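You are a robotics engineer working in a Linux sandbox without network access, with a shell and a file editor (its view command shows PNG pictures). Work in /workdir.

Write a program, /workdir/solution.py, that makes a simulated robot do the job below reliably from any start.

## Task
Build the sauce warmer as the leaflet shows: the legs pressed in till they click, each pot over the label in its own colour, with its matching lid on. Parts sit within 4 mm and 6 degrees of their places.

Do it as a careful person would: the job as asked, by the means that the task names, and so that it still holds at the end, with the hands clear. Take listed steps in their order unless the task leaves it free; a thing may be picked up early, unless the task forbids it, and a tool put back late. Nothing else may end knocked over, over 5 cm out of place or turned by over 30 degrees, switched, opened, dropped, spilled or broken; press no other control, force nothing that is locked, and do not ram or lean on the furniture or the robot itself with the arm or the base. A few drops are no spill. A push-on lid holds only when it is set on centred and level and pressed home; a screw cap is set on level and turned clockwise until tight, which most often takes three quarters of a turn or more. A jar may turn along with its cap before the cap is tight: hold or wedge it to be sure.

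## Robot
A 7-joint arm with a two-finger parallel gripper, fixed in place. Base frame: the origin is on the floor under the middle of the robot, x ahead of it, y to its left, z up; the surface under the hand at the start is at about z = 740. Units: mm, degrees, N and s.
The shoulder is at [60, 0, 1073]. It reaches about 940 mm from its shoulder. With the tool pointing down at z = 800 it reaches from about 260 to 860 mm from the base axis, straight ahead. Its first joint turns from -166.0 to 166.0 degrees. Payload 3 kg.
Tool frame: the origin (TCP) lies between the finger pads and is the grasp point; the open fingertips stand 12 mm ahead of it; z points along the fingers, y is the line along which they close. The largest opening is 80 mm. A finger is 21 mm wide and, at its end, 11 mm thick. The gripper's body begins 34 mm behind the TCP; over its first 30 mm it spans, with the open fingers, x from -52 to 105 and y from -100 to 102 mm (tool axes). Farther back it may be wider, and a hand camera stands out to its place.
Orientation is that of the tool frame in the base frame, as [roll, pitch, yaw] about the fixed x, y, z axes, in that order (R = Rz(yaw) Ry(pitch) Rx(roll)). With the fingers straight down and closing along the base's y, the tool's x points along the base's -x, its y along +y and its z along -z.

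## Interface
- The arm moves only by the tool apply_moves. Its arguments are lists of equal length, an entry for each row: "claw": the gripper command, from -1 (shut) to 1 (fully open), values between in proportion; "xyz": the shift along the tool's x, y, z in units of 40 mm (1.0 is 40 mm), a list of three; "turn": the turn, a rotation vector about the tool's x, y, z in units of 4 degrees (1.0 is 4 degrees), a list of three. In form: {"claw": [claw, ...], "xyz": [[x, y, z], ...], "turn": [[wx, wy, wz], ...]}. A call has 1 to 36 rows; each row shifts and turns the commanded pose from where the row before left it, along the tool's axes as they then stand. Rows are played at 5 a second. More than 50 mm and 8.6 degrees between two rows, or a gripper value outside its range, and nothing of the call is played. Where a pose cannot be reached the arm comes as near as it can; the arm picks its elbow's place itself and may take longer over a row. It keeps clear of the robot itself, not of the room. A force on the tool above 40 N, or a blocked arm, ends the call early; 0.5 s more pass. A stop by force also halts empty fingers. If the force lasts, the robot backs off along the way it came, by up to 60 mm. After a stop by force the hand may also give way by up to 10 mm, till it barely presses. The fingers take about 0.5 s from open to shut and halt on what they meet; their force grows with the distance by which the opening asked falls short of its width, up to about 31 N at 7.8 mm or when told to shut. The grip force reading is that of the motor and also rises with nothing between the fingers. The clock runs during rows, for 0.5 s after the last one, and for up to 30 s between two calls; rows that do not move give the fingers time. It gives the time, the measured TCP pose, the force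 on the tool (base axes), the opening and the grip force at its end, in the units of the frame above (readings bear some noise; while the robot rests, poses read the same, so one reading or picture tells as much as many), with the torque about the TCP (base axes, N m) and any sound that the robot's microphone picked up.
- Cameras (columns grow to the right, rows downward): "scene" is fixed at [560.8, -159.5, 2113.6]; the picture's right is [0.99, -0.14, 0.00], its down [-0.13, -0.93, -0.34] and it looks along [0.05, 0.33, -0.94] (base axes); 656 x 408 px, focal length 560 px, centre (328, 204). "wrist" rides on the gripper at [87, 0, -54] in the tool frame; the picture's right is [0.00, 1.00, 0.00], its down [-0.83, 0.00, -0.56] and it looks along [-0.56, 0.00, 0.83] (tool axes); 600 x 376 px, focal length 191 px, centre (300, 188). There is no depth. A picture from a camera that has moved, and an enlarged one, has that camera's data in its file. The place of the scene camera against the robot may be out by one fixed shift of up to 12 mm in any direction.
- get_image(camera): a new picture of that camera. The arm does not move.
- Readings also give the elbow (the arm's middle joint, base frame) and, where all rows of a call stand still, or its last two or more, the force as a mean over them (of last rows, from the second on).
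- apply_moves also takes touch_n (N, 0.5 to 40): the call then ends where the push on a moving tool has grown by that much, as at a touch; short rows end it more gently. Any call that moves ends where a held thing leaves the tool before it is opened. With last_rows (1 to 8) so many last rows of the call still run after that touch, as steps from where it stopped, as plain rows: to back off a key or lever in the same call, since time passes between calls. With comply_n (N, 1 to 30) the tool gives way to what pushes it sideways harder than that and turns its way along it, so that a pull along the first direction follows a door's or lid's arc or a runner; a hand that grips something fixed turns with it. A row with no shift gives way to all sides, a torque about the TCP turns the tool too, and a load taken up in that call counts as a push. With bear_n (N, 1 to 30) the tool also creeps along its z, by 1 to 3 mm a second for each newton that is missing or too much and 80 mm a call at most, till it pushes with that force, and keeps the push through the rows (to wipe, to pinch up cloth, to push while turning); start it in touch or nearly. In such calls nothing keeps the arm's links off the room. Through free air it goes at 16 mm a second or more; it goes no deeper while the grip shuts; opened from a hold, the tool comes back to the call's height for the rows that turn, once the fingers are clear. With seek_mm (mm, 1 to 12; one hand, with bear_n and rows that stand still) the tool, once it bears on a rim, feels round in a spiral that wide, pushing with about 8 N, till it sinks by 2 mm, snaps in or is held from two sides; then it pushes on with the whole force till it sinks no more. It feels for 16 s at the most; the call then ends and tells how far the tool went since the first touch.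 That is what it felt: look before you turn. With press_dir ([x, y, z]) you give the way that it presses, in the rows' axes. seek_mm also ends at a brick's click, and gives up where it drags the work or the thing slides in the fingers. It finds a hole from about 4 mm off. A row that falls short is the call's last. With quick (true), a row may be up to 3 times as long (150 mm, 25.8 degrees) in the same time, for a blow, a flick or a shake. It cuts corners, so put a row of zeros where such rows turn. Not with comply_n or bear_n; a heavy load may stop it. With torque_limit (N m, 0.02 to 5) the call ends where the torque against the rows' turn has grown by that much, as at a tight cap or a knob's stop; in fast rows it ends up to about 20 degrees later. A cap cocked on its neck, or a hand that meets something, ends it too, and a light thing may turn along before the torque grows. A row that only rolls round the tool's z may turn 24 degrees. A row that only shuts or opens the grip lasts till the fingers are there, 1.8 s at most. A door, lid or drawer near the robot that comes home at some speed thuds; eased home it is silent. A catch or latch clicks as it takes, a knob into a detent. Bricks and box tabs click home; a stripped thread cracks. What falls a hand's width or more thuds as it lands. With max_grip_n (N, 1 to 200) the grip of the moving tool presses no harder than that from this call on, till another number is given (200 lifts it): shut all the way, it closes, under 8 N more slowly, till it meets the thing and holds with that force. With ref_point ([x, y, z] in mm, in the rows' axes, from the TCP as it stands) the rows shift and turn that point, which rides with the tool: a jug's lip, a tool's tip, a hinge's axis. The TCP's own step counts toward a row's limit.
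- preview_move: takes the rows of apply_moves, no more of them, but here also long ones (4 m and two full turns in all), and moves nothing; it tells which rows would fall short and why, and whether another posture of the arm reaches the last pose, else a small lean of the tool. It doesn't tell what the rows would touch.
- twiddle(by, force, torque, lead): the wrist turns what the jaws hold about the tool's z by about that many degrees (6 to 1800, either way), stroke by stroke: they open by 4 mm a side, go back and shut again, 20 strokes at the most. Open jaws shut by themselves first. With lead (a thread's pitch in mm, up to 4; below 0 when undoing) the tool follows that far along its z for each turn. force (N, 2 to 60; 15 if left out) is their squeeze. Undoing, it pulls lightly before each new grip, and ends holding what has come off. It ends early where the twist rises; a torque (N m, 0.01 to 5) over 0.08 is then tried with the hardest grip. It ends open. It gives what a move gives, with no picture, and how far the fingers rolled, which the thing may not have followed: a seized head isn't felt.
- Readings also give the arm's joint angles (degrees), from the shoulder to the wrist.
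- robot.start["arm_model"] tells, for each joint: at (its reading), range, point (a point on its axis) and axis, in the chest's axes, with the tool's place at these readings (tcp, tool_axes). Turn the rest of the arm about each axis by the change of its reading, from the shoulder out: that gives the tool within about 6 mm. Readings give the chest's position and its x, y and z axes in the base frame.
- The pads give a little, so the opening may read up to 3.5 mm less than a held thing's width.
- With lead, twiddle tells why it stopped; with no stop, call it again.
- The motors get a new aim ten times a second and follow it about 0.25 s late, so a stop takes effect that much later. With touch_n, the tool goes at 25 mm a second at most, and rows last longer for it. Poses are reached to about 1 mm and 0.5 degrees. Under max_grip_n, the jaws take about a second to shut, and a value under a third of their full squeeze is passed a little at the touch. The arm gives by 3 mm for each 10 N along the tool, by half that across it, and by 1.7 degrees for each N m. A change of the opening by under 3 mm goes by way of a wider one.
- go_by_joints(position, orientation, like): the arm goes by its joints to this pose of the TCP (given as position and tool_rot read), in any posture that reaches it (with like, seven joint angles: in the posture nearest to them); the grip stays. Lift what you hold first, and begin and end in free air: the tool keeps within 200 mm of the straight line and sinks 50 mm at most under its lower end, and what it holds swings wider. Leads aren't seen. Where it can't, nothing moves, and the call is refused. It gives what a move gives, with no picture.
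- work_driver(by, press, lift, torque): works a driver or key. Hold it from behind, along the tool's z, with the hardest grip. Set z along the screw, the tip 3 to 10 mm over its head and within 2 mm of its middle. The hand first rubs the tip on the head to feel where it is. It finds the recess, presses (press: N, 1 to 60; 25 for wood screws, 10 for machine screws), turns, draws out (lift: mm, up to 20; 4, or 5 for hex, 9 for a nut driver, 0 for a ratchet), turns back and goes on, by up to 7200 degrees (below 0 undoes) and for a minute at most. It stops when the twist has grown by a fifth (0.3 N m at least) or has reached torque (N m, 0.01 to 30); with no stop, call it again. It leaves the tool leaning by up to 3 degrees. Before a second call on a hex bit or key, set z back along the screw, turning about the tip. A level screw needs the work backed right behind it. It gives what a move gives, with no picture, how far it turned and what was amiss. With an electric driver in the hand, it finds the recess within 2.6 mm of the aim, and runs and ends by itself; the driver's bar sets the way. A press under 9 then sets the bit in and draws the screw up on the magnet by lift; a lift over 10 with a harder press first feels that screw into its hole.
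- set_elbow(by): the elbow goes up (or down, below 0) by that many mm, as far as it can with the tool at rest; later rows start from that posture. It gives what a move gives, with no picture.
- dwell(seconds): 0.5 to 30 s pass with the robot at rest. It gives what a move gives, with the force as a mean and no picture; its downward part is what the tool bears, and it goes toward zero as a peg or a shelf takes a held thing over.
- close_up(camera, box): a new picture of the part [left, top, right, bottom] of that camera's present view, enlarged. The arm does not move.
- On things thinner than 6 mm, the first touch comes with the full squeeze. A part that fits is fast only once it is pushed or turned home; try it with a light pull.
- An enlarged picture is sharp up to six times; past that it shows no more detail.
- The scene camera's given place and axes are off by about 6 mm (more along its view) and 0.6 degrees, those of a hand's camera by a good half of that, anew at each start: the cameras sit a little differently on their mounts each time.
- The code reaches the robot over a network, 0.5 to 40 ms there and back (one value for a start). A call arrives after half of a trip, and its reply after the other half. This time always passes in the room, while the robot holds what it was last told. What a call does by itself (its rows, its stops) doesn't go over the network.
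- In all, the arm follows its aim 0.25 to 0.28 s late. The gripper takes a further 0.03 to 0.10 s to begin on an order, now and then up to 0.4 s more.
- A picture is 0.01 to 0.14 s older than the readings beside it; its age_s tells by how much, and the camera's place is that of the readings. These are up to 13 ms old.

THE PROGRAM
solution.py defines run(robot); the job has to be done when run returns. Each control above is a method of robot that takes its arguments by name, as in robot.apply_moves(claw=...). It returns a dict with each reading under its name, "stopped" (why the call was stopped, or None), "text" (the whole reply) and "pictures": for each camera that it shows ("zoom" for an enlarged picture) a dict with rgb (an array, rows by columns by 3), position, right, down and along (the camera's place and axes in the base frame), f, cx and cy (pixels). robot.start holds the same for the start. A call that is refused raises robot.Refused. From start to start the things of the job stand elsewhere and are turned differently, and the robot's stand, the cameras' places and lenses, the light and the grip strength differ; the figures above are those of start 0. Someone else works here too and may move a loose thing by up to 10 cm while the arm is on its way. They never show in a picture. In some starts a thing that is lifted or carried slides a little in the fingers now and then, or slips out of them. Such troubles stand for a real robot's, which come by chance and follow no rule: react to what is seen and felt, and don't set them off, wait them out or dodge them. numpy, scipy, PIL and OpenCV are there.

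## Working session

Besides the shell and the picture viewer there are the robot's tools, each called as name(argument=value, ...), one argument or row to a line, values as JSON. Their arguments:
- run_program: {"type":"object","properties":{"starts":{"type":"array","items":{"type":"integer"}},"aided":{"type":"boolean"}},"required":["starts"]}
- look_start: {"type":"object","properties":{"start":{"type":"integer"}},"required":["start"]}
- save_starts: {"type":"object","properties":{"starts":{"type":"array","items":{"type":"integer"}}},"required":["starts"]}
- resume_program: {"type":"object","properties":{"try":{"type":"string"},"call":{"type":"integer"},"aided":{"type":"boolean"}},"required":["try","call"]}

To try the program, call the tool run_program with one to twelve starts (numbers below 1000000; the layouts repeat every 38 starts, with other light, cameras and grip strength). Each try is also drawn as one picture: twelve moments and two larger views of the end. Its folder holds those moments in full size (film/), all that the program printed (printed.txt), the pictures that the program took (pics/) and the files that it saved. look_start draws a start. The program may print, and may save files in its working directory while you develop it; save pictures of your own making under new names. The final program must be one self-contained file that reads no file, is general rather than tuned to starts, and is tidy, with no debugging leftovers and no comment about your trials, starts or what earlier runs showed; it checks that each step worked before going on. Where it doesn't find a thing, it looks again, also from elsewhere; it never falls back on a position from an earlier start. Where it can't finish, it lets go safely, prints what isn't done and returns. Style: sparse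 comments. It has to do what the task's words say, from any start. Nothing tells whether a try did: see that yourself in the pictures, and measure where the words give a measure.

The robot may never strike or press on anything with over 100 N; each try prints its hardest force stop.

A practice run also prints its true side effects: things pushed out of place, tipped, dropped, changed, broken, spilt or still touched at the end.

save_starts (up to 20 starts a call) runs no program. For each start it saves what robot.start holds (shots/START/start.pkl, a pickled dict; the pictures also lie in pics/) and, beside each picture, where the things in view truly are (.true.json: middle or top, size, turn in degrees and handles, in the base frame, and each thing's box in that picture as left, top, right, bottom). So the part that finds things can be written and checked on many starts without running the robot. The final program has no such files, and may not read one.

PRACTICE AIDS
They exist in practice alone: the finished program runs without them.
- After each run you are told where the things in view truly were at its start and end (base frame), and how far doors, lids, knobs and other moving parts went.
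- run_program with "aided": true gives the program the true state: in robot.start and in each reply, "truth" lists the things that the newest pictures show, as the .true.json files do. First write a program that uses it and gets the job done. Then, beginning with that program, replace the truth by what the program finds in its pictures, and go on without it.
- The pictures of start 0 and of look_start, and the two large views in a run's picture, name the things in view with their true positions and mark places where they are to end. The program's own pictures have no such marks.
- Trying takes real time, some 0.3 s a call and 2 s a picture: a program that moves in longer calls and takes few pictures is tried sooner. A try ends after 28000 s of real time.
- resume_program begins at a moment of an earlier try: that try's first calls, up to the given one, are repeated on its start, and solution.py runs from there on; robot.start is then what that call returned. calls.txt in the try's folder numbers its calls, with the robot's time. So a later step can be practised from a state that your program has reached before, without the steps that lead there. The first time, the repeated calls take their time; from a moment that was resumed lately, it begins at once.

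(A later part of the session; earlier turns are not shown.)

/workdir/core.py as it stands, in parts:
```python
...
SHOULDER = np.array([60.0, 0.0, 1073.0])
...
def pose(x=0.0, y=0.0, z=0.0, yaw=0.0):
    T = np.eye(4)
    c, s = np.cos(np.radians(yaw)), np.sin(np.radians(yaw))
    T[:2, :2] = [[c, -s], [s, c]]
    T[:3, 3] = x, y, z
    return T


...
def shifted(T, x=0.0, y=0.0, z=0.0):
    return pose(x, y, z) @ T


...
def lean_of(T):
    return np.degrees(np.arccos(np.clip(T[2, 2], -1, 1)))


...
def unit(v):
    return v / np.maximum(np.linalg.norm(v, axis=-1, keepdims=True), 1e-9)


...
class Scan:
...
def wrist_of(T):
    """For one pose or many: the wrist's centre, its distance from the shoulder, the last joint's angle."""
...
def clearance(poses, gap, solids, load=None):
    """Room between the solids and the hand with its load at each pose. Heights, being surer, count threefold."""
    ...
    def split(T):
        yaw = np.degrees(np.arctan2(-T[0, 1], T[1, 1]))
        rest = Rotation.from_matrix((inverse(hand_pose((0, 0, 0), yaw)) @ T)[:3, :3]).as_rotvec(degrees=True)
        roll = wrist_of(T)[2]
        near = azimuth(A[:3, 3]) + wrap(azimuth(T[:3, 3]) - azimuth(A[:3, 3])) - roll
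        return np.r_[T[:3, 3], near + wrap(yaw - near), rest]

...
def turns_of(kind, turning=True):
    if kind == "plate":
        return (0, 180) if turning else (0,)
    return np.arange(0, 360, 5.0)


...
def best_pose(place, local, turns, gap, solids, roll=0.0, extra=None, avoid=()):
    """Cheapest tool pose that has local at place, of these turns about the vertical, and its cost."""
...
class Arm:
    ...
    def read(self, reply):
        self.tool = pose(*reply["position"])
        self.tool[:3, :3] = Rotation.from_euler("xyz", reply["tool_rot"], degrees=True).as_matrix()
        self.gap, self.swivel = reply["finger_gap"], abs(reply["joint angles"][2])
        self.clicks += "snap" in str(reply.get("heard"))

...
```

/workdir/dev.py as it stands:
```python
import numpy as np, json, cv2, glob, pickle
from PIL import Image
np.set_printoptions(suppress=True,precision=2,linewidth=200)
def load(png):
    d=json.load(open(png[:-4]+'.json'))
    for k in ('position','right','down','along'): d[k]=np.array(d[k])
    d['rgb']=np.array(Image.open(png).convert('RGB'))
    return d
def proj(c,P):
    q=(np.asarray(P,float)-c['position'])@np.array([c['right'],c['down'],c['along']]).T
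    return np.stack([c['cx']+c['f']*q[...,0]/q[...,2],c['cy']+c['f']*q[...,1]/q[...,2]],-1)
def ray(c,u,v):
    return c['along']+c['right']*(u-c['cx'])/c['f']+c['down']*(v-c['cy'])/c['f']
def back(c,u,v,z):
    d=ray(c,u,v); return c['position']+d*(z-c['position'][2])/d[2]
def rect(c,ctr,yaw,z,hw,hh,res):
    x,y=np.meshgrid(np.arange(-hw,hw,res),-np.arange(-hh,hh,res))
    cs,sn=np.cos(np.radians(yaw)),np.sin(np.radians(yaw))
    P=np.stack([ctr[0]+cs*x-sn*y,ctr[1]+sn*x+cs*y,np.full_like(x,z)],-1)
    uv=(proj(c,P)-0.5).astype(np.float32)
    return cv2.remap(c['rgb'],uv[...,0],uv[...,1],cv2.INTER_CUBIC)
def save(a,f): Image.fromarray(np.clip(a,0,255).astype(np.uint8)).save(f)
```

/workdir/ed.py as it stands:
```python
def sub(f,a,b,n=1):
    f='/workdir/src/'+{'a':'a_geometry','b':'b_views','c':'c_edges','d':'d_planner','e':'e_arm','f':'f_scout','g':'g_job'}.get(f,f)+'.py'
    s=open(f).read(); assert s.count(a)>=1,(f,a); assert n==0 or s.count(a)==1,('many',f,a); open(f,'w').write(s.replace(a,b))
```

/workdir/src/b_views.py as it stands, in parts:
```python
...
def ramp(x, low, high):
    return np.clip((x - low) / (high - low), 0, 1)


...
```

```bash
cd /workdir && cat src/c_edges.py; cat devlog.py; cat calls.py; cat x_slip.py; cat t_dry.py; cat sl.sh; cat build.py; ls runs | tail -40
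```

```text
# ---------------------------------------------------------------- edge fitting
# An outline has a row for each edge point: place, tangent, outward direction, the sign of the step in
# brightness going outward (0: any), the side it shows on (1: near, -1: far, 0: all), and its rounding.
FLANK = 2

def rows(places, tangents, normals, step, side, rounding=0.0):
    n = len(places)
    columns = [np.broadcast_to(c, (n, 3)) for c in (places, tangents, normals)]
    return np.hstack(columns + [np.tile((step, side, rounding), (n, 1))])


def circle(r, z, x=0.0, y=0.0, step=0, side=0, rounding=0.0, n=40):
    a = np.linspace(0, 2 * np.pi, n, endpoint=False)
    out = np.column_stack([np.cos(a), np.sin(a), 0 * a])
    return rows((x, y, z) + r * out, np.cross((0, 0, 1), out), out, step, side, rounding)


def flanks(r, low, high, n=14, taper=0.0):
    """The two silhouette lines of an upright cylinder or cone; facing() puts them where an eye sees them."""
    places = np.linspace((r, 0, low), (r - taper * (high - low), 0, high), n)
    return np.vstack([rows(places, (-taper, 0, 1), (0, s, 0), 0, FLANK) for s in (-1, 1)])


def rim(r, z, face, n=32):
    """The edge of a cylinder's top (face 1) or bottom (face -1), for a view from any side."""
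    near = circle(r, z, side=1, n=n)
    return np.vstack([near, rows(near[:, :3], near[:, 3:6], (0, 0, face), 0, 1)])


def facing(outline, eye):
    """The part of an outline that shows from there."""
    outline = outline.copy()
    flank = outline[:, 10] == FLANK
    r, side = outline[flank, 0], outline[flank, 7]
    angle = np.arctan2(eye[1], eye[0]) + side * np.arccos(np.minimum(r / np.hypot(*eye[:2]), 1))
    outline[flank, 6:8] = np.column_stack([np.cos(angle), np.sin(angle)])
    outline[flank, :2] = outline[flank, 6:8] * r[:, None]
    outline[flank, 3:5] = outline[flank, 6:8] * outline[flank, 3:4]
    return outline[flank | (((eye - outline[:, :3]) * outline[:, 6:9]).sum(1) * outline[:, 10] >= 0)]


def rectangle(half_x, half_y, z, x=0.0, y=0.0, step=0, side=0, spacing=5.0):
    parts = []
    for out, depth, half in (((1, 0, 0), half_x, half_y), ((0, 1, 0), half_y, half_x)):
        along = np.linspace(-0.85, 0.85, max(5, int(2 * half / spacing)))[:, None] * half
        for normal in (np.array(out), -np.array(out)):
            tangent = np.cross((0, 0, 1), normal)
            parts.append(rows((x, y, z) + normal * depth + along * tangent, tangent, normal, step, side))
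    return np.vstack(parts)


def base_outline(holes=range(4), wells=range(3)):
    parts = [rectangle(145, 63.5, 0, step=1, side=-1, spacing=9)]
    parts += [rectangle(39.5, 10.25, 0, k * PITCH, LABEL_ROW, step=-1) for k in (-1, 0, 1)]
    parts += [circle(6.25, 0, CORNERS[k][0], CORNERS[k][1] + ROW, step=1, n=32) for k in holes]
    parts += [circle(20, 0, (k - 1) * PITCH, ROW, step=1) for k in wells]
    return np.vstack(parts)


def plate_outline(holes=range(3), pins=True):
    parts = [rectangle(135, 45, 5, spacing=6)] + [circle(26, 5, (k - 1) * PITCH, n=48) for k in holes]
    return np.vstack(parts + [circle(4.25, 5, x, y, n=12) for x, y in CORNERS if pins])


RACK_PLACES = (-90.0, -30.0, 30.0, 90.0)
RACK_OUTLINE = np.vstack([rectangle(110, 13, 0, side=-1)] + [circle(7, 0, x, step=1, n=24) for x in RACK_PLACES])
LEG_TOP = np.vstack([circle(5.9, 91.3, step=-1, side=1), flanks(3.6, 94, 98.5, 2), flanks(3.3, 100.2, 103, 4, 0.5),
                     circle(1.3, 104, side=-1, n=12)])
OUTLINES = {
    "tealight": np.vstack([circle(18.8, 16.2, side=-1, n=60), circle(18.8, 15.5, side=1, n=60)]),
    "pot": np.vstack([circle(22, 50, n=60), circle(28.4, 48.9, side=-1, rounding=0.5), circle(29, 39, side=1),
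                      circle(24.9, 4.6, side=1)]),
    "lid": np.vstack([circle(26.9, 10.4, side=-1, n=60), circle(26.8, 7.1, side=1, n=60), circle(6.3, 30.5, n=20),
                      circle(7.9, 28.8, side=-1, n=20)]),
    "leg": np.vstack([LEG_TOP, flanks(6, 22, 84, 10)]),
    "plate": plate_outline(),
}
ALL_ROUND = {
    "tealight": np.vstack([rim(18.75, 15.9, 1), rim(18.5, 0.2, -1), flanks(18.5, 2, 14, 6)]),
    "pot": np.vstack([rim(28.6, 49, 1), rim(22, 50, 1)[32:], circle(29, 39, side=1), rim(24.6, 0.5, -1), flanks(25, 5, 34, 10),
                      flanks(29, 40, 47, 4)]),
    "lid": np.vstack([rim(26.9, 10.2, 1), rim(26.8, 7.1, -1), rim(7.5, 29.5, 1, 12), rim(21, 0.3, -1)[32:]]),
    "leg": np.vstack([flanks(6, 3, 89, 24), flanks(3.6, 93, 98.5, 9), flanks(3.3, 100.2, 103, 5, 0.5), rim(5.6, 0, -1, 16),
                      rim(5.8, 91.6, 1, 16)]),
    "plate": OUTLINES["plate"],
}


class Scan:
    """Edge strength across each visible point of an outline in one view, over +-width mm."""

    def __init__(self, view, outline, T, width, mount=None):
        self.view = view
        camera = view.camera(mount)
        outline = facing(outline, apply(inverse(T), camera[:3, 3]))
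        at = lambda d: view.project(apply(T, outline[:, :3] + d), mount)
        uv = at(0)
        normal = unit(at(0.1 * outline[:, 3:6]) - uv) @ [[0, 1], [-1, 0]]
        normal *= np.sign(((at(0.1 * outline[:, 6:9]) - uv) * normal).sum(1))[:, None]
        mm = np.maximum(apply(inverse(camera) @ T, outline[:, :3])[:, 2], 1.0) / view.f
        typical = np.median(mm)
        self.step = max(typical / 2, width / 40)
        blur = max(0.9 * typical, 0.25, width / 12)
        reach, margin = int(max(width, 1.5 * typical) / self.step) + 1, int(2 * blur / self.step) + 1
        offsets = np.arange(-reach - margin, reach + margin + 1) * self.step
        path = uv[:, None] + normal[:, None] * ((offsets + outline[:, 11:]) / mm[:, None])[..., None]
        seen = view.sees(path)
        keep = seen[:, reach + margin]
        colour = view.sample(view.raw, path) * view.eye.gain
        slope = gaussian_filter1d(colour, blur / self.step, axis=1, order=1) * (2.5 * blur / self.step)
        strength = np.where(outline[:, 9:10] == 0, np.sqrt((slope ** 2).mean(-1)), slope.mean(-1) * outline[:, 9:10])
        strength /= np.sqrt(colour.mean((1, 2)) + 20)[:, None]
        clear = cv2.erode(seen.astype(np.uint8), np.ones((1, 2 * margin + 1), np.uint8))
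        self.strength = np.maximum(strength * clear, 0)[keep, margin:-margin]
        self.offsets = offsets[margin:-margin]
        self.points, self.uv, self.across = outline[keep, :3], uv[keep], (normal * mm[:, None])[keep]
        self.pixel = typical

    def moved(self, T, mount):
        return ((self.view.project(apply(T, self.points), mount) - self.uv) * self.across).sum(1)

    def edges(self):
        """Offset and weight of the likeliest edge at each point."""
        s = self.strength
        peaks = (s[:, 1:-1] >= s[:, :-2]) & (s[:, 1:-1] > s[:, 2:])
        nearness = 1 - 0.6 * (self.offsets[1:-1] / self.offsets[-1]) ** 2
        k = (s[:, 1:-1] * peaks * nearness).argmax(1)
        i = np.arange(len(s))
        a, b, c = s[i, k], s[i, k + 1], s[i, k + 2]
        offset = self.offsets[k + 1] + self.step * np.clip(0.5 * (a - c) / (a - 2 * b + c - 1e-9), -1, 1)
        return offset, peaks[i, k] * ramp(b, 0.25, 1.2)

    def votes(self, shifts):
        k = np.clip(np.rint((shifts - self.offsets[0]) / self.step).astype(int), -1, len(self.offsets))
        return np.pad(np.tanh(self.strength / 1.5), ((0, 0), (0, 1)))[np.arange(len(k))[:, None], k].sum(0)


def fit(views, outline, start, spread, search=0.0, widths=(3.0, 2.0, 1.2, 1.0), calibrate=False):
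    """Moves an outline onto the views' edges; returns its pose and the share of it that was found.

    spread is the doubt in each of the six freedoms of start (0: fixed). With search, shifts up to
    that size, and turns in proportion, are tried first. With calibrate, the camera's seat on the hand is fitted as well.
    """
    if not views:
        return start, 0.0
    eye = views[0].eye
    spread = np.r_[spread, (3, 3, 3, 0.5, 0.5, 0.5) if calibrate else np.zeros(6)]
    free = np.flatnonzero(spread)
    x = np.r_[np.zeros(6), eye.mount]

    def linearise(width):
        scans = [Scan(v, outline, start @ twist(x[:6]), width, x[6:]) for v in views]
        scans = [s for s in scans if len(s.points) > 3]
        if not scans:
            return scans, None
        nudged = [x + 0.02 * np.eye(12)[k] for k in free]
        return scans, [np.column_stack([s.moved(start @ twist(n[:6]), n[6:]) / 0.02 for n in nudged]) for s in scans]

    if search:
        box = spread * search / spread[:3].max()
        scans, slopes = linearise(1.2 * search + 0.7 * np.radians(box[3:6].max()) * abs(outline[:, :3]).max())
        dice, best = np.random.default_rng(0), np.zeros((1, len(free)))
        for scale in (1.0, 0.3, 0.2, 0.1, 0.05) if scans else ():
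            trials = np.repeat(best, 200 * len(free) ** 2 // len(best), 0)
            trials = np.clip(trials + scale * box[free] * dice.uniform(-1, 1, trials.shape), -box[free], box[free])
            best = trials[np.argsort(-sum(s.votes(J @ trials.T) for s, J in zip(scans, slopes)))[:40]]
        x[free] += best[0]
    found = 0.0
    for width in widths:
        scans, slopes = linearise(width)
        if not scans:
            return start, 0.0
        offset, weight = (np.concatenate(c) for c in zip(*(s.edges() for s in scans)))
        pixel = np.concatenate([np.full(len(s.points), s.pixel) for s in scans])
        J, change, prior = np.vstack(slopes), np.zeros(len(free)), 1 / spread[free] ** 2
        noise = np.hypot(0.15, 0.3 * pixel)
        for _ in range(6):
            w = 0.3 * weight / noise ** 2 / (1 + ((offset - J @ change) / np.maximum(noise, width / 4)) ** 2)
            change = np.linalg.solve(J.T * w @ J + np.diag(prior), J.T @ (w * offset) - prior * x[free])
        x[free] += change
        found = float(np.mean(weight * (abs(offset - J @ change) < 2.5 * noise)))
    if calibrate:
        eye.mount = x[6:]
    return start @ twist(x[:6]), found


def fit_about(pivot, views, outline, start, *args):
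    """Like fit, with the turns taken about a point of the outline's frame."""
    T, found = fit(views, outline - np.pad(pivot, (0, 9)), start @ pose(*pivot), *args)
    return T @ inverse(pose(*pivot)), found


LEVEL = np.array([5, 5, 0, 0, 0, 3.0])
STANDING = np.array([5, 5, 0, 0, 0, 0.0])
LEANING = np.array([0.8, 0.8, 0, 4, 4, 0])


# ---- development logging only
np.set_printoptions(suppress=True, precision=2, linewidth=200)
import pickle as _pk, time as _time
_LOG = open('log.txt', 'w'); _STATE = {'n': 0, 't': 0}; _CALLS = []
def log(*a):
    print(f"[{_STATE['n']} {_STATE['t']:.0f}s]", *[f'{x:.2f}' if isinstance(x, float) else x for x in a], file=_LOG, flush=True)
class _Spy:
    def __init__(s, r):
        s.r = r; s.start = r.start; s.Refused = r.Refused; s.known = []; s.note(r.start)
    def note(s, rep):
        p = rep.get('position')
        if p is not None: s.p = np.array(p); s.gap = rep['finger_gap']; _STATE['t'] = rep['t']
        T = rep.get('truth') or []
        for t in T:
            same = [k for k in s.known if k['name'] == t['name']]
            d = lambda k: np.linalg.norm(np.subtract(k['centre'], t['centre']))
            if same and min(map(d, same)) < 2.5 and min(same, key=d).get('tilt') == t.get('tilt'): continue
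            far = np.linalg.norm(np.array(t['centre']) - s.p) > 70
            if same and far and (len(same) >= {'tealight': 3, 'warmer leg': 4}.get(t['name'], 1)): log('   TRUTH', t['name'], t['centre'], 'yaw', t.get('yaw'), 'tilt', t.get('tilt'), 'was', min(same, key=d)['centre'], 'tcp', s.p)
            if far: s.known.append(t)
    def __getattr__(s, name):
        def call(**kw):
            rep = getattr(s.r, name)(**kw); _STATE['n'] += 1
            s.note(rep)
            if rep.get('stopped') and 'changed by as much' not in rep['stopped']: log('   STOP', rep['stopped'])
            if rep.get('heard'): log('   HEARD', rep['heard'])
            _CALLS.append((_STATE['n'], name, kw, {k: v for k, v in rep.items() if k not in ('pictures', 'text')}))
            return rep
        return call
_run = run
def run(robot):
    try:
        _run(_Spy(robot))
    finally:
        _pk.dump(_CALLS, open('calls.pkl', 'wb')); log('end')
_FITS = []; _fit = fit; _look = Arm.look; _NPIC = [0]
def _look2(self, *a, **k):
    v = _look(self, *a, **k); v.index = _NPIC[0]; v.gap = 80 if len(a) > 2 and a[2] else self.gap; _NPIC[0] += 1; return v
Arm.look = _look2
def fit(views, outline, start, *a, **k):
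    import sys
    r = _fit(views, outline, start, *a, **k); fr = sys._getframe(1); part = fr.f_locals.get('part')
    if not views: return r
    _FITS.append(dict(who=fr.f_code.co_name, name=getattr(part, 'name', ''), kind=getattr(part, 'kind', ''), seat=getattr(part, 'seat', None), views=[(v.index, v.tool, v.gap) for v in views], outline=outline, start=start, args=a, kw=k, out=r,
                      mount=views[0].eye.mount.copy(), gain=views[0].eye.gain.copy(), n=_STATE['n']))
    return r
_run2 = run
def run(robot):
    try:
        _run2(robot)
    finally:
        _pk.dump(_FITS, open('fits.pkl', 'wb'))
_run3 = run
def run(robot):
    try:
        _run3(robot)
    except Exception:
        import traceback; log('CRASH', traceback.format_exc()); print('CRASH')
import sys,pickle,numpy as np
np.set_printoptions(suppress=True,precision=1,linewidth=200)
d,a,b=sys.argv[1],int(sys.argv[2]),int(sys.argv[3])
for n,name,kw,r in pickle.load(open(f'runs/{d}/calls.pkl','rb')):
    if a<=n<=b:
        print(n,name,len(kw.get('claw',[])),{k:v for k,v in kw.items() if k not in('claw','xyz','turn')},r.get('t'),r.get('position'),r.get('tool_rot'),'F',r.get('ft_force'),r.get('wrist_torque'),'gap',r.get('finger_gap'),r.get('stopped') or '',r.get('heard') or '')
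        if len(sys.argv)>4:
            for t in r.get('truth') or []:
                if sys.argv[4] in t['name']: print('      ',t['name'],t['centre'],t.get('yaw'),t.get('tilt'))


# lets go of parts at a random moment of a carry, to practise the recovery
_bring=Job.bring
def _bring2(j,target,height):
    p=j.load; a=j.arm
    if not hasattr(j,'rng'): j.rng=np.random.default_rng(int(abs(j.world.base[0,3])*1000)); j.dropped=[]
    if p.kind not in DROPS or p in j.dropped or j.subject is not p or j.rng.uniform()>DROPS[p.kind]: return _bring(j,target,height)
    j.dropped.append(p)
    def travel(goal,rest=2):
        solids=np.vstack([j.world.solids(p)]+[post(q.T,75,q.solids()[-1][6]) for q in j.world.loose(*SMALL) if q is not p])
        a.lift_elbow(); R=route(a.aim,goal,a.gap,solids,p.beads(j.held))
        P=[T for A,B in zip([a.aim]+R,R) if not np.allclose(A,B) for T in path(A,B,35)]
        n=int(j.rng.integers(0,len(P))); P=(P+[P[-1]]*3)[:n+3]
        S=[inverse(A)@B for A,B in zip([a.aim]+P,P)]; op=(j.grip.width+8)/40-1
        rep=a.robot.apply_moves(claw=[-1]*n+[op]*3,xyz=[(s[:3,3]/40).tolist() for s in S],turn=[(Rotation.from_matrix(s[:3,:3]).as_rotvec(degrees=True)/4).tolist() for s in S])
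        a.read(rep); a.aim=a.tool.copy() if rep['stopped'] else P[-1]; a.claw=op
        log('DROP',p.name,n,'of',len(R),P[n][:3,3]); raise Setback('dropped on purpose')
    j.travel=travel
    try: return _bring(j,target,height)
    finally: del j.travel
Job.bring=_bring2
def _build(self):
    fails=0; last=None
    for _ in range(40):
        try:
            self.survey()
            while self.remaining(): self.do_step(*self.remaining()[0])
            return True
        except Setback as setback:
            log("SETBACK", setback); step=self.remaining()[0] if self.remaining() else None
            fails=fails+1 if step==last else 1; last=step
            self.free_hand()
            part, self.subject = self.subject, None
            if part is not None and part.seat is None: part.T, part.misses = None, part.misses + 1
            if fails>=5:
                log('GIVEUP',step); print('gave up',step)
                if step[0] in('leg','plate'): return False
                for s in [step]+[('lid',step[1])]*(step[0]=='pot'):
                    STEPS.remove(s); L=[q for q in self.world.lost(s[0]) if q.colour==self.colour_for(*s)]
                    if L: self.world.parts.remove(L[0])
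    return False
Job.build=_build
DROPS={'tealight':.7,'pot':1,'lid':.8}
from core import *
import core,sys,time
from t_plan import world,layout
class FC:
    def __init__(s,c):
        st=np.arange(0,1321,3.); s.xy=np.stack(np.meshgrid(st,st),-1)+c-660
    def response(s,*a): return (np.linalg.norm(s.xy-(60,0),axis=-1)>330)*1.
class Dry(Job):
    def __init__(s,w): s.world=w; s.chart=FC(w.base[:2,3]); s.o=[]
    def pick(s,part,target):
        S=s.world.solids(part); c,g=plan_grip(part,target,S)
        if g is None: raise Setback('no grip '+part.name)
        if c>3.5: s.o.append(f'{part.name}:{c:.1f} t{np.degrees(np.arcsin(g.tool[2,0])):.0f} c{clearance(g.tool[None],g.opening,S,SIGHT)[0]:.0f} r{apart(part.T,pose(60)):.0f}')
        s.load=part
    def put_down(s,spot): s.o.append(f'[{s.load.name} aside {apart(spot,s.load.T):.0f}]'); s.load.T=spot
    def insert(s,k): s.load.T=s.world.seat(s.load.kind,k); s.load.seat=k
for n in (map(int,sys.argv[1:]) if len(sys.argv)>1 else range(38)):
    w0=world(layout(n)); w0.parts=[p for p in w0.parts if p.T is not None]; j=Dry(w0); t=time.time()
    try:
        while j.remaining(): j.do_step(*j.remaining()[0])
    except Setback as e: j.o.append('FAIL '+str(e))
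    print(n,'L' if w0.leaflet is not None else '-',' | '.join(j.o),f'{time.time()-t:.0f}s',flush=True)
#!/bin/bash
# short log: sl.sh RUN [from] [to]
grep -v -E "confirm|candidate|seek|\] tray|\] rack|\] plate |above |at grip|HEARD" runs/$1/log.txt | awk -v a=${2:-0} -v b=${3:-99999} '{n=substr($1,2)+0; if ($1 !~ /^\[/ || (n>=a && n<=b)) print}' | sed -E 's/ was \[[^]]*\]//; s/ +/ /g' | cut -c1-150
import glob,sys
src=''.join(open(f).read() for f in sorted(glob.glob('/workdir/src/[a-z]_*.py')))
open('/workdir/core.py','w').write(src)
if len(sys.argv)>1:
    extra=''.join(open(f).read() for f in sys.argv[1:] if f!='final')
    open('/workdir/solution.py','w').write(src+extra)
029_start96
030_start40
031_start40
031_start42
031_start45
031_start47
031_start50
031_start51
031_start52
031_start53
031_start54
031_start56
032_start45
032_start51
032_start52
032_start57
032_start60
032_start61
032_start62
032_start63
032_start65
032_start66
033_start68
033_start69
033_start70
033_start71
033_start74
033_start94
034_start68
034_start69
034_start70
034_start71
034_start74
034_start94
035_start111
035_start112
035_start132
035_start68
035_start69
035_start94
```

```bash
cd /workdir && cat > t_bend.py <<'EOF'
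from core import *
import pickle,glob,sys
np.set_printoptions(suppress=True,precision=0,linewidth=200)
def bend(T):
    centre,stretch,_=wrist_of(T); z=T[:3,2]
    line=unit(centre-SHOULDER); side=unit(np.cross((0,0,1),line))
    dip=np.degrees(np.arccos(np.minimum((stretch**2+393**2-327**2)/(2*393*stretch),1)))+12
    out=np.cross(side,(0,0,1))
    fore=-np.degrees(np.arcsin(line[2]))+dip
    return np.degrees(np.arctan2(-z[2],z@out))-fore, np.degrees(np.arcsin(z@side)),stretch
rows=[]
for f in sorted(glob.glob('runs/0[23]*/calls.pkl')):
    try: C=pickle.load(open(f,'rb'))
    except Exception: continue
    for n,name,kw,r in C:
        if name!='apply_moves' or 'position' not in r: continue
        T=pose(*r['position']); T[:3,:3]=Rotation.from_euler('xyz',r['tool_rot'],degrees=True).as_matrix()
        lean=180-lean_of(T); q=r['joint angles']
        rows.append((f.split('/')[1],n,lean,*bend(T),*q))
A=np.array([r[1:] for r in rows]); print(len(A))
sel=(A[:,1]<2)&(abs(A[:,7])<12)
print('vertical: est-J6',np.percentile(A[sel,2]-A[sel,10],[1,50,99]),'min est',A[sel,2].min(), 'min stretch',A[sel,4].min())
last=None
for r in rows:
    if r[2]>6 and (r[3]<12 or r[5]<380):
        key=(r[0],round(r[2]/5),round(r[3]/8))
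        if key!=last: print(r[0],r[1],'lean %.0f in %.0f out %.0f stretch %.0f'%r[2:6],np.array(r[6:]))
        last=key
EOF
OMP_NUM_THREADS=1 python3 t_bend.py | head -90
```

```text
19535
vertical: est-J6 [-1. -0.  0.] min est -4.11192233871671 min stretch 223.73503864983482
020_start100 187 lean 44 in 9 out -6 stretch 688 [  10.   70.   20.   56.  -57.   18. -136.]
020_start107 182 lean 44 in 6 out -8 stretch 675 [  11.   66.   21.   61.  -67.   19. -125.]
020_start107 185 lean 44 in 4 out -8 stretch 690 [  14.   76.   18.   53.  -68.   16. -123.]
020_start107 188 lean 44 in 5 out -8 stretch 682 [  13.   71.   19.   58.  -67.   17. -123.]
020_start107 189 lean 44 in -23 out -9 stretch 395 [  16.   18.   23.  125. -122.   11.  -58.]
020_start107 196 lean 44 in -31 out -9 stretch 406 [  15.   26.   26.  123. -134.   17.  -48.]
020_start107 198 lean 44 in -22 out -9 stretch 391 [  17.   17.   23.  125. -120.   10.  -59.]
020_start114 190 lean 37 in -7 out -7 stretch 463 [  35.   24.    8.  118.  -78.    5. -101.]
020_start114 195 lean 37 in -13 out -7 stretch 472 [ 39.  32.   4. 111. -98.   4. -80.]
020_start114 197 lean 37 in -6 out -7 stretch 463 [  34.   23.    9.  118.  -75.    6. -104.]
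020_start83 24 lean 20 in 8 out -2 stretch 398 [  19.   14.   23.  139.  -31.   10. -151.]
020_start83 197 lean 30 in 2 out -16 stretch 390 [ 32.  10.  10. 136. -65.  15. -94.]
020_start83 203 lean 30 in -7 out -15 stretch 396 [ 35.  20.   6. 131. -84.  13. -77.]
020_start83 205 lean 30 in 3 out -15 stretch 391 [ 31.   9.  11. 136. -62.  15. -98.]
020_start83 243 lean 30 in 6 out -15 stretch 402 [  32.    9.   19.  134.  -57.   17. -104.]
020_start84 70 lean 22 in 8 out -8 stretch 510 [ -20.   36.  -14.  117.   -5.    8. -150.]
020_start84 76 lean 37 in 12 out -9 stretch 678 [ -25.   67.  -10.   66.   -9.   13. -153.]
020_start84 82 lean 37 in -20 out -8 stretch 477 [  29.   42.  -20.  124.   -1.  -20. -157.]
020_start84 86 lean 38 in -22 out -8 stretch 484 [  29.   45.  -20.  123.   -1.  -21. -156.]
020_start84 95 lean 38 in -16 out -8 stretch 464 [  31.   35.  -23.  127.   -4.  -16. -156.]
020_start91 24 lean 20 in 11 out -2 stretch 444 [  29.   19.   21.  130.  -31.   14. -152.]
020_start97 53 lean 37 in -19 out -13 stretch 455 [  62.   36.  -18.  111. -116.    2.  -44.]
020_start97 57 lean 37 in -22 out -13 stretch 461 [  58.   38.  -13.  109. -123.    5.  -38.]
020_start97 62 lean 37 in -16 out -13 stretch 442 [  66.   31.  -22.  116. -105.    1.  -55.]
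020_start97 65 lean 37 in -9 out -14 stretch 432 [ 67.  22. -24. 124. -79.   2. -84.]
021_start37 23 lean 20 in 7 out -2 stretch 383 [  42.   10.    6.  143.  -13.    7. -164.]
021_start37 32 lean 20 in 24 out 20 stretch 353 [  41.    4.   -4.  146.   41.   31. -113.]
022_start37 3 lean 20 in 24 out 20 stretch 354 [  42.    4.   -4.  146.   41.   31. -113.]
022_start37 27 lean 20 in 7 out -2 stretch 382 [   2.   14.   42.  140.  -45.   12. -140.]
024_start39 24 lean 20 in 10 out -2 stretch 430 [  48.   16.    0.  134.   -8.   11. -168.]
025_start39 24 lean 20 in 11 out -2 stretch 430 [  49.   16.   -0.  134.   -8.   11. -168.]
026_start39 24 lean 20 in 11 out -2 stretch 430 [  48.   16.    0.  134.  -10.   11. -167.]
026_start39 34 lean 29 in -16 out -1 stretch 317 [  61.   15.   -1.  133. -133.   -5.  -53.]
026_start39 35 lean 30 in -26 out -1 stretch 335 [  48.   24.   15.  130. -145.    4.  -44.]
026_start39 37 lean 30 in -8 out -1 stretch 309 [ 102.   12.  -42.  131. -134.  -15.  -48.]
026_start39 38 lean 23 in 14 out -17 stretch 353 [ 125.   30.  -58.  114. -163.  -33.   32.]
026_start40 24 lean 20 in 10 out -2 stretch 424 [  25.   16.   10.  135.  -18.   10. -160.]
026_start40 73 lean 92 in -88 out 57 stretch 407 [ -5.  31.  -8. 133. 120.  88.  16.]
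026_start40 74 lean 92 in -92 out 58 stretch 432 [ -5.  41.  -8. 128. 121.  91.  12.]
026_start40 75 lean 93 in -93 out 58 stretch 433 [ -5.  42.  -8. 128. 121.  92.  12.]
026_start40 76 lean 93 in -84 out 57 stretch 388 [ -5.  23.  -8. 136. 119.  85.  20.]
026_start41 49 lean 31 in 8 out 3 stretch 581 [   1.   44.   18.   98.  -30.   10. -167.]
026_start41 50 lean 31 in 3 out 4 stretch 590 [   4.   51.   14.   95.  -31.    5. -166.]
026_start43 24 lean 20 in 9 out -2 stretch 417 [  24.   21.   43.  133.  -50.   17. -138.]
026_start43 77 lean 57 in 3 out -56 stretch 409 [ 58.  22.  18. 131. -88.  61. -34.]
026_start43 80 lean 57 in 10 out -56 stretch 402 [ 57.  14.  20. 132. -83.  60. -40.]
026_start44 24 lean 20 in 9 out -2 stretch 409 [  54.   14.   17.  137.  -26.   10. -155.]
026_start44 47 lean 29 in 1 out -24 stretch 292 [102.   2.   7. 153. -74.  22. -62.]
026_start44 48 lean 29 in -10 out -24 stretch 303 [105.  13.   3. 148. -92.  22. -44.]
026_start44 50 lean 29 in 11 out -24 stretch 288 [104.  -8.   6. 156. -59.  24. -77.]
026_start44 51 lean 25 in 26 out -24 stretch 323 [162. -10. -50. 150. -52.  40. -66.]
026_start46 46 lean 27 in -10 out 5 stretch 329 [ -49.   21.   45.  141.  -91.    2. -118.]
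026_start46 47 lean 27 in -20 out 5 stretch 343 [ -48.   34.   44.  135. -116.   10.  -99.]
026_start46 49 lean 27 in -2 out 5 stretch 324 [ -74.   14.   73.  149.  -56.    3. -149.]
027_start37 23 lean 20 in 7 out -2 stretch 382 [  42.   10.    6.  143.  -16.    7. -162.]
027_start37 85 lean 18 in 1 out -12 stretch 344 [ 92.  16. -24. 147. -48.   5. -96.]
027_start37 87 lean 18 in 10 out -12 stretch 337 [  87.    5.  -18.  150.  -39.   15. -107.]
027_start37 91 lean 18 in 22 out -12 stretch 341 [  87.   -6.  -16.  150.  -31.   25. -115.]
027_start40 23 lean 20 in 10 out -2 stretch 426 [  25.   16.   10.  134.  -17.   11. -161.]
027_start40 177 lean 19 in 38 out 17 stretch 347 [ 51.  -0.  -0. 149.  28.  41.  49.]
027_start40 178 lean 19 in 28 out 17 stretch 346 [ 51.   9.   1. 148.  34.  33.  43.]
027_start40 180 lean 19 in 37 out 17 stretch 346 [ 51.  -1.   0. 149.  28.  41.  49.]
027_start40 182 lean 19 in 18 out 18 stretch 359 [ 51.  21.   3. 145.  43.  25.  34.]
027_start40 184 lean 19 in 47 out 17 stretch 354 [ 50.  -9.  -1. 148.  23.  50.  54.]
027_start40 399 lean 21 in 8 out -0 stretch 482 [ 43.  29.   4. 123. -11.   8.   9.]
027_start43 23 lean 20 in 10 out -2 stretch 418 [  27.   20.   40.  133.  -47.   16. -140.]
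028_start39 23 lean 20 in 10 out -2 stretch 429 [  48.   16.    0.  134.   -8.   10. -168.]
028_start40 23 lean 20 in 10 out -2 stretch 426 [  26.   16.    9.  134.  -16.   11. -163.]
028_start40 326 lean 15 in 45 out -5 stretch 379 [ 65.   5.   3. 144.  -8.  45. -15.]
028_start40 501 lean 20 in 4 out -2 stretch 346 [  36.    6.    7.  150.  -18.    5. -160.]
028_start41 55 lean 19 in 8 out 1 stretch 472 [ 65.  28.  -2. 125.   7.   8.  -8.]
028_start43 23 lean 20 in 10 out -2 stretch 418 [  26.   20.   41.  133.  -47.   16. -140.]
028_start43 49 lean 24 in 11 out -0 stretch 489 [ 76.  25.  17. 120. -27.  12.  21.]
028_start43 53 lean 24 in 3 out -1 stretch 497 [ 83.  34.   8. 118. -32.   5.  27.]
028_start43 56 lean 24 in 8 out -0 stretch 489 [ 78.  28.  14. 120. -29.  10.  23.]
028_start44 23 lean 20 in 9 out -2 stretch 410 [  53.   14.   18.  137.  -26.   11. -154.]
028_start48 23 lean 20 in 2 out -2 stretch 303 [  10.    0.   -7.  158.  -17.    2. -161.]
028_start48 434 lean 18 in 6 out 1 stretch 344 [-69. -13. 123. 147.  49.  12. -40.]
028_start48 436 lean 13 in 13 out -6 stretch 374 [-68. -24. 122. 142.  42.  18. -30.]
028_start48 439 lean 13 in 7 out -6 stretch 379 [-79. -28. 135. 140.  52.  14. -37.]
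028_start48 443 lean 13 in 26 out -6 stretch 379 [-38. -20.  89. 143.  29.  30. -21.]
028_start48 561 lean 22 in -1 out 1 stretch 332 [-75. -11. 130. 147.  60.   6. -50.]
028_start48 563 lean 17 in 7 out -6 stretch 362 [-68. -23. 124. 143.  50.  14. -37.]
028_start48 566 lean 17 in 1 out -6 stretch 368 [-82. -27. 140. 141.  59.   9. -45.]
028_start48 570 lean 17 in 20 out -6 stretch 364 [-36. -20.  88. 145.  34.  24. -25.]
028_start48 688 lean 25 in -4 out 1 stretch 324 [-80. -10. 136. 147.  68.   2. -57.]
028_start48 692 lean 24 in -12 out -5 stretch 343 [-77. -29. 138. 138.  97.   6. -78.]
028_start48 695 lean 24 in -4 out -5 stretch 337 [-64. -23. 124. 144.  74.   7. -56.]Traceback (most recent call last):
  File "/workdir/t_bend.py", line 27, in <module>
    if key!=last: print(r[0],r[1],'lean %.0f in %.0f out %.0f stretch %.0f'%r[2:6],np.array(r[6:]))
                  ~~~~~^^^^^^^^^^^^^^^^^^^^^^^^^^^^^^^^^^^^^^^^^^^^^^^^^^^^^^^^^^^^^^^^^^^^^^^^^^^^
BrokenPipeError: [Errno 32] Broken pipe
```

```bash
cd /workdir && grep -l -E "wasn't reached|short" runs/0[23]*/log.txt | while read f; do echo $f $(grep -c -E "wasn't reached|short" $f); grep -m1 -B2 -E "wasn't reached|short" $f | cut -c1-190; done | head -70; OMP_NUM_THREADS=1 python3 t_bend.py > tmp/bend.txt; grep -E "^035_start(68|112)" tmp/bend.txt | head -50
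```

```text
runs/026_start39/log.txt 1
[36 64s]    TRUTH warmer leg [178.0, 464.0, 746.0] yaw -27.00 tilt 90 was [143.0, 520.0, 800.0] tcp [228.1 459.5 812.2]
[37 66s] laid leg [242.18 494.35 740.  ]
[38 68s] SETBACK a move ended early (the pose wasn't reached)
runs/026_start41/log.txt 1
[52 91s]    TRUTH warmer leg [760.0, 248.0, 750.0] yaw -63.00 tilt 90 was [738.0, 123.0, 750.0] tcp [775.3 255.5 927.8]
[52 91s] laid leg [810.74 274.74 744.  ]
[53 95s] SETBACK a move ended early (the pose wasn't reached)
runs/026_start44/log.txt 1
[49 89s]    HEARD thud
[50 92s] laid leg [-60.5  438.77 740.  ]
[51 94s] SETBACK a move ended early (the pose wasn't reached)
runs/027_start37/log.txt 1
[768 1371s] hunt leg 0.25 [266.26 561.04 749.66] 88.09 -136.24
[774 1384s] hunt leg 0.22 [522.79 334.88 756.41] 85.56 135.84
[781 1404s] SETBACK a move ended early (the pose wasn't reached)
runs/029_start40/log.txt 9
[309 419s] inspect pink lid 0.60 [ 3.5  -1.76 -0.81] 0.29
[309 419s] SETBACK the pink lid doesn't sit in its place
[323 438s] SETBACK a move ended early (the pose wasn't reached)
runs/029_start42/log.txt 1
[447 768s] hunt leg 0.49 [ 94.48 513.92 752.02] 84.69 47.74
[447 768s] SETBACK there is no room to grip the leg
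[455 782s] SETBACK a move ended early (the pose wasn't reached)
runs/033_start68/log.txt 1
[755 1243s] hunt pink pot 0.34 [453.65 354.08 798.25] 97.42 -124.69
[755 1243s] suspect pink pot 0.34 [510.58 360.87] 762.00
[760 1255s] SETBACK a move ended early (the pose wasn't reached)
runs/035_start112/log.txt 2
[399 618s] grip pink pot 2.42 tilt -22.00 [297.55   3.52] 75
[403 637s] side grip [ 0.09 -1.33 -0.08] gap 55.70
[406 647s] SETBACK a move ended early (the pose wasn't reached)
runs/035_start68/log.txt 20
[378 542s] grip pink pot 7.02 tilt -30.00 [308.53  21.92] 67
[383 559s] side grip [ 0.09 -0.69  0.63] gap 48.90
[386 567s] SETBACK a move ended early (the pose wasn't reached)
035_start112 28 lean 20 in 6 out -2 stretch 374 [  29.   10.   16.  144.  -24.    8. -156.]
035_start112 87 lean 8 in 10 out 4 stretch 414 [ 32.  26.  13. 137.  -8.  10. -23.]
035_start112 400 lean 22 in -16 out -1 stretch 270 [  79.   14.  -12.  143.  128.   -4. -113.]
035_start112 401 lean 22 in -21 out -1 stretch 278 [  86.   19.  -20.  141.  135.    0. -119.]
035_start112 406 lean 55 in -68 out -3 stretch 242 [118.  15. -61. 166. 163.  51.  18.]
035_start112 409 lean 55 in -67 out -3 stretch 263 [ 36.  16.  11. 162. 164.  52.  -3.]
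035_start112 411 lean 54 in 53 out 41 stretch 371 [ 29.  18.   6. 142.  49.  64.  18.]
035_start112 573 lean 20 in 10 out -2 stretch 415 [  -7.   14.    8.  136.  -16.   10. -162.]
035_start68 28 lean 20 in 9 out -2 stretch 408 [  22.   15.   27.  136.  -35.   12. -148.]
035_start68 379 lean 30 in -26 out -6 stretch 278 [ 110.   20.  -43.  139.  156.    1. -129.]
035_start68 380 lean 30 in -31 out -6 stretch 288 [ 111.   26.  -42.  139.  154.    6. -123.]
035_start68 382 lean 30 in -38 out -6 stretch 309 [ 116.   37.  -44.  139.  151.   14. -111.]
035_start68 384 lean 30 in -33 out -6 stretch 291 [ 118.   31.  -47.  140.  148.   10. -112.]
035_start68 386 lean 45 in -46 out -29 stretch 240 [ 140.   52.  -55.  169.    7.  -33. -103.]
035_start68 388 lean 45 in -38 out -30 stretch 220 [ 147.   43.  -62.  172.   14.  -28. -116.]
035_start68 389 lean 45 in -47 out -29 stretch 246 [140.  56. -55. 168.   3. -33. -98.]
035_start68 391 lean 45 in -44 out -30 stretch 235 [ 143.   51.  -59.  170.    4.  -30. -102.]
035_start68 393 lean 42 in -26 out -35 stretch 239 [ 147.   40.  -56.  167.   35.  -17. -126.]
035_start68 396 lean 42 in -4 out -36 stretch 215 [ 140.   13.  -50.  154.  104.  -33. -209.]
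035_start68 398 lean 42 in -4 out -36 stretch 213 [ 140.   12.  -50.  155.  103.  -33. -208.]
035_start68 399 lean 42 in -4 out -36 stretch 214 [ 140.   12.  -50.  155.  103.  -33. -208.]
035_start68 403 lean 43 in -4 out -36 stretch 211 [ 146.   12.  -56.  155.  103.  -33. -209.]
035_start68 413 lean 43 in -4 out -36 stretch 208 [ 156.   12.  -66.  156.  104.  -32. -210.]
035_start68 418 lean 44 in -4 out -36 stretch 204 [ 161.   11.  -72.  157.  102.  -33. -208.]
035_start68 423 lean 44 in -4 out -36 stretch 204 [ 163.   11.  -74.  156.  103.  -33. -210.]
035_start68 428 lean 44 in -4 out -36 stretch 204 [ 163.   11.  -74.  157.  103.  -33. -209.]
035_start68 431 lean 44 in -4 out -36 stretch 205 [ 163.   11.  -74.  156.  103.  -33. -209.]
035_start68 436 lean 44 in -4 out -36 stretch 206 [ 163.   11.  -73.  156.  103.  -33. -210.]
```

```bash
cd /workdir && cp -r src tmp/src_v6 && (OMP_NUM_THREADS=1 timeout 560 python3 t_dry.py > tmp/dry_v6.txt; cat tmp/dry_v6.txt | cut -c1-260)
```

```text
0 L black pot:5.7 t37 c30 r868 | pink pot:4.4 t22 c30 r835 1s
1 -  1s
2 L red pot:6.1 t44 c30 r872 1s
3 -  1s
4 -  1s
5 -  1s
6 L plate:3.8 t-8 c30 r821 1s
7 - tealight:5.9 t-0 c3 r720 | black pot:4.7 t30 c30 r844 | red lid:3.5 t30 c19 r841 2s
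8 L [black pot aside 202] | tealight:4.6 t37 c25 r855 2s
9 - tealight:4.6 t8 c12 r811 1s
10 -  1s
11 L  1s
12 -  1s
13 -  1s
14 -  1s
15 - tealight:4.0 t15 c6 r731 | FAIL no tealight was found 0s
16 - FAIL no leg was found 0s
17 L  1s
18 - tealight:4.0 t8 c12 r796 | red lid:6.8 t44 c11 r850 | [red lid aside 309] 1s
19 -  1s
20 - tealight:7.5 t22 c4 r447 | black pot:4.3 t22 c30 r834 2s
21 L tealight:6.6 t37 c11 r867 | tealight:9.6 t44 c6 r872 2s
22 -  1s
23 - red pot:3.8 t8 c9 r750 | black pot:5.2 t30 c30 r856 1s
24 L black pot:6.2 t44 c12 r882 | [black pot aside 397] | red lid:3.6 t30 c16 r843 1s
25 -  1s
26 L black pot:5.6 t37 c30 r866 1s
27 - red pot:4.1 t15 c30 r813 1s
28 -  1s
29 L  1s
30 -  1s
31 - red pot:6.1 t37 c20 r871 1s
32 - red pot:4.9 t30 c30 r853 1s
33 - black pot:5.2 t30 c30 r856 1s
34 L black pot:4.2 t-8 c20 r806 | pink pot:4.4 t22 c30 r829 1s
35 L tealight:3.5 t22 c25 r832 1s
36 -  1s
37 - black pot:4.3 t22 c30 r829 1s
```

```bash
cd /workdir && cat ed.py devv.py && python3 - <<'EOF'
from ed import sub
sub('d','''def forearm_beads(poses):''','''def forearm_to(centre):
    """The forearm's direction with the elbow up."""
    stretch, line = np.linalg.norm(centre - SHOULDER, axis=-1, keepdims=True), unit(centre - SHOULDER)
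    dip = np.arccos(np.minimum((stretch ** 2 + 393 ** 2 - 327 ** 2) / (2 * 393 * stretch), 1)) + 0.21
    return line * np.cos(dip) - unit((0, 0, 1) - line[..., 2:] * line) * np.sin(dip)


def bends_of(T):
    """How far the hand is bent down from the forearm, and how far sideways."""
    centre, z = wrist_of(T)[0], T[..., :3, 2]
    forearm, side = forearm_to(centre), unit(np.cross((0, 0, 1), centre - SHOULDER))
    down = np.arctan2((np.cross(forearm, z) * side).sum(-1), (forearm * z).sum(-1))
    return np.degrees(down), np.degrees(np.arcsin(abs((z * side).sum(-1))))


def forearm_beads(poses):''')
sub('d','''        line = p - 207 * z - 88 * np.cross(z, axle) - SHOULDER
        stretch, line = np.linalg.norm(line, axis=1, keepdims=True), unit(line)
        dip = np.arccos(np.minimum((stretch ** 2 + 393 ** 2 - 327 ** 2) / (2 * 393 * stretch), 1)) + 0.21
        forearm = line * np.cos(dip) - unit((0, 0, 1) - line[:, 2:] * line) * np.sin(dip)
''','''        forearm = forearm_to(p - 207 * z - 88 * np.cross(z, axle))
''')
sub('d','''    _, stretch, roll = wrist_of(T)
    radius = np.linalg.norm(T[..., :2, 3] - SHOULDER[:2], axis=-1)
    reached = (stretch > 230) & (stretch < 714) & (abs(roll + 45) < 151) & (radius > 235)
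    return np.where(reached, 2.5 * ramp(stretch, 690, 714) + ramp(abs(roll + 45), 120, 150), np.inf)''','''    (_, stretch, roll), (down, sideways) = wrist_of(T), bends_of(T)
    radius = np.linalg.norm(T[..., :2, 3] - SHOULDER[:2], axis=-1)
    twisted = np.degrees(np.arctan2(sideways, down + 10))
    reached = (stretch > 230) & (stretch < 714) & (abs(roll + 45) < 151) & (radius > 235) & (down > -22)
    cost = 2.5 * ramp(stretch, 690, 714) + ramp(abs(roll + 45), 120, 150) + 3 * ramp(twisted, 40, 120)
    return np.where(reached, cost, np.inf)''')
sub('d','''                needed[blocked[clearance(shifted(poses[blocked], z=lift), gap, solids, load) > 15]] = lift''',
'''                raised = shifted(poses[blocked], z=lift)
                needed[blocked[(clearance(raised, gap, solids, load) > 15) & (bends_of(raised)[0] > -5)]] = lift''')
EOF
python3 build.py
python3 - <<'EOF'
s=open('/workdir/t_dry.py').read()
s=s.replace("s.load=part\n","s.load=part; s.g=g\n        if min(bends_of(g.tool)[0],9)<0: s.o.append(f'PICKBEND {bends_of(g.tool)[0]:.0f},{bends_of(g.tool)[1]:.0f}')\n        if abs(g.tool[2,0])>0.3:\n            c2,t=best_pose(target,g.local,turns_of(part.kind),g.width+10,S,wrist_of(g.tool)[2]); s.o.append(f'->({c2:.1f} b{bends_of(t)[0]:.0f},{bends_of(t)[1]:.0f} r{wrist_of(t)[2]:.0f})')\n")
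open('/workdir/t_dry.py','w').write(s)
EOF
OMP_NUM_THREADS=1 timeout 560 python3 t_dry.py | grep -v -E "^[0-9]+ . +[0-9]s" | cut -c1-300
```

```text
def sub(f,a,b,n=1):
    f='/workdir/src/'+{'a':'a_geometry','b':'b_views','c':'c_edges','d':'d_planner','e':'e_arm','f':'f_scout','g':'g_job'}.get(f,f)+'.py'
    s=open(f).read(); assert s.count(a)>=1,(f,a); assert n==0 or s.count(a)==1,('many',f,a); open(f,'w').write(s.replace(a,b))
from dev import load,save,np,glob,json
import core
from core import *
CAM=np.eye(4); CAM[:3]=np.column_stack([[0,1,0],[-.8290,0,-.5592],[-.5592,0,.8290],[87,0,-54]])
def view(f,eye,gap=80):
    d=load(f); G=np.eye(4); G[:3]=np.column_stack([d[k] for k in ("right","down","along","position")])
    return View(d,eye,G@inverse(CAM),gap)
def draw(v,outline,T,w=1.0):
    im=np.clip(v.raw,0,255).astype(np.uint8).copy(); S=2
    im=cv2.resize(im,None,fx=S,fy=S,interpolation=cv2.INTER_CUBIC)
    s=Scan(v,outline,T,w)
    if len(s.points):
        o,wt=s.edges()
        fo=facing(outline,apply(inverse(T),v.camera()[:3,3])); rd=np.array([fo[np.flatnonzero((fo[:,:3]==p).all(1))][:,11].max() for p in s.points])
        for uv,oo,ww in zip(s.uv+s.across*(rd/(s.across**2).sum(1))[:,None],o,wt):
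            cv2.circle(im,tuple(((uv*S-.5)*8).astype(int)),10,(0,255,0) if ww>.5 and abs(oo)<.5 else (255,255,0) if ww>0.05 and abs(oo)<.5 else (255,0,0),-1,cv2.LINE_AA,3)
    return im
def tile(ims,f,cols=3,scale=.5):
    ims=[cv2.resize(i,None,fx=scale,fy=scale,interpolation=cv2.INTER_AREA) for i in ims]
    ims+=[ims[0]*0]*(-len(ims)%cols)
    save(np.vstack([np.hstack(ims[i:i+cols]) for i in range(0,len(ims),cols)]),f)
import pickle
def fits(pattern,who=None,kind=None,ns=None,only=None):
    for d in sorted(glob.glob(pattern)):
        try: F=pickle.load(open(d+'/fits.pkl','rb'))
        except FileNotFoundError: continue
        files=[f for f in sorted(glob.glob(d+'/pics/*.png'),key=lambda f:int(f.split('/')[-1].split('_')[0])) if not f.split('/')[-1].startswith('000_') and 'scene' not in f]
        for f in F:
            if only and not only(f) or who and f["who"]!=who or kind and f['kind']!=kind or ns and f['n'] not in ns: continue
            eye=Eye(); eye.mount,eye.gain=f['mount'],f['gain']
            f['V']=[View(load(files[i]),eye,t,g) for i,t,g in f['views']]; f['run']=d; f['files']=[files[i] for i,t,g in f['views']]
            yield f
0 L black pot:6.2 t37 c30 r868 | ->(1.7 b35,37 r-90) | pink pot:4.4 t22 c30 r835 | ->(1.5 b20,8 r-156) 1s
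2 L red pot:6.6 t44 c30 r872 | ->(1.7 b44,43 r-78) 1s
4 - PICKBEND -2,0 1s
5 - ->(1.5 b68,2 r5) 1s
6 L plate:3.8 t-8 c30 r821 1s
7 - tealight:5.9 t-0 c3 r720 | black pot:5.0 t30 c30 r844 | ->(1.6 b25,30 r-94) | red lid:3.8 t30 c19 r841 | ->(0.3 b27,30 r-96) 2s
8 L ->(0.0 b5,9 r-152) | [black pot aside 202] | tealight:5.1 t37 c25 r855 | ->(1.0 b38,37 r-77) 2s
9 - tealight:4.6 t8 c12 r811 1s
10 - PICKBEND -3,0 | PICKBEND -2,0 1s
12 - ->(1.5 b58,1 r3) 1s
15 - tealight:4.0 t15 c6 r731 | FAIL no tealight was found 1s
16 - FAIL no leg was found 0s
18 - tealight:4.0 t8 c12 r796 | red lid:8.7 t44 c11 r850 | ->(1.9 b16,44 r-80) | [red lid aside 309] 1s
20 - tealight:7.5 t22 c4 r447 | ->(0.1 b73,0 r-1) | black pot:4.3 t22 c30 r834 | ->(1.5 b10,9 r-154) 2s
21 L tealight:7.0 t37 c11 r867 | ->(0.8 b34,37 r-78) | tealight:10.2 t44 c6 r872 | ->(1.3 b46,42 r-70) 2s
23 - red pot:3.8 t8 c9 r750 | black pot:5.6 t30 c30 r856 | ->(1.7 b24,29 r-101) 1s
24 L black pot:6.9 t44 c12 r882 | ->(0.7 b40,40 r-65) | [black pot aside 397] | red lid:3.7 t30 c16 r843 | ->(0.2 b-3,5 r-167) 1s
26 L black pot:6.1 t37 c30 r866 | ->(1.8 b33,37 r-83) 1s
27 - red pot:4.1 t15 c30 r813 1s
31 - red pot:6.6 t37 c20 r871 | ->(1.7 b35,37 r-85) 1s
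32 - red pot:5.3 t30 c30 r853 | ->(1.7 b-6,4 r-169) 1s
33 - black pot:5.6 t37 c30 r856 | ->(1.6 b37,37 r-82) 1s
34 L black pot:4.2 t-8 c20 r806 | pink pot:4.4 t22 c30 r829 | ->(1.6 b13,17 r-127) 1s
35 L tealight:4.0 t22 c25 r832 | ->(1.0 b15,21 r-99) 1s
36 - PICKBEND -4,0 1s
37 - black pot:4.3 t22 c30 r829 | ->(1.5 b3,10 r-148) 1s
```

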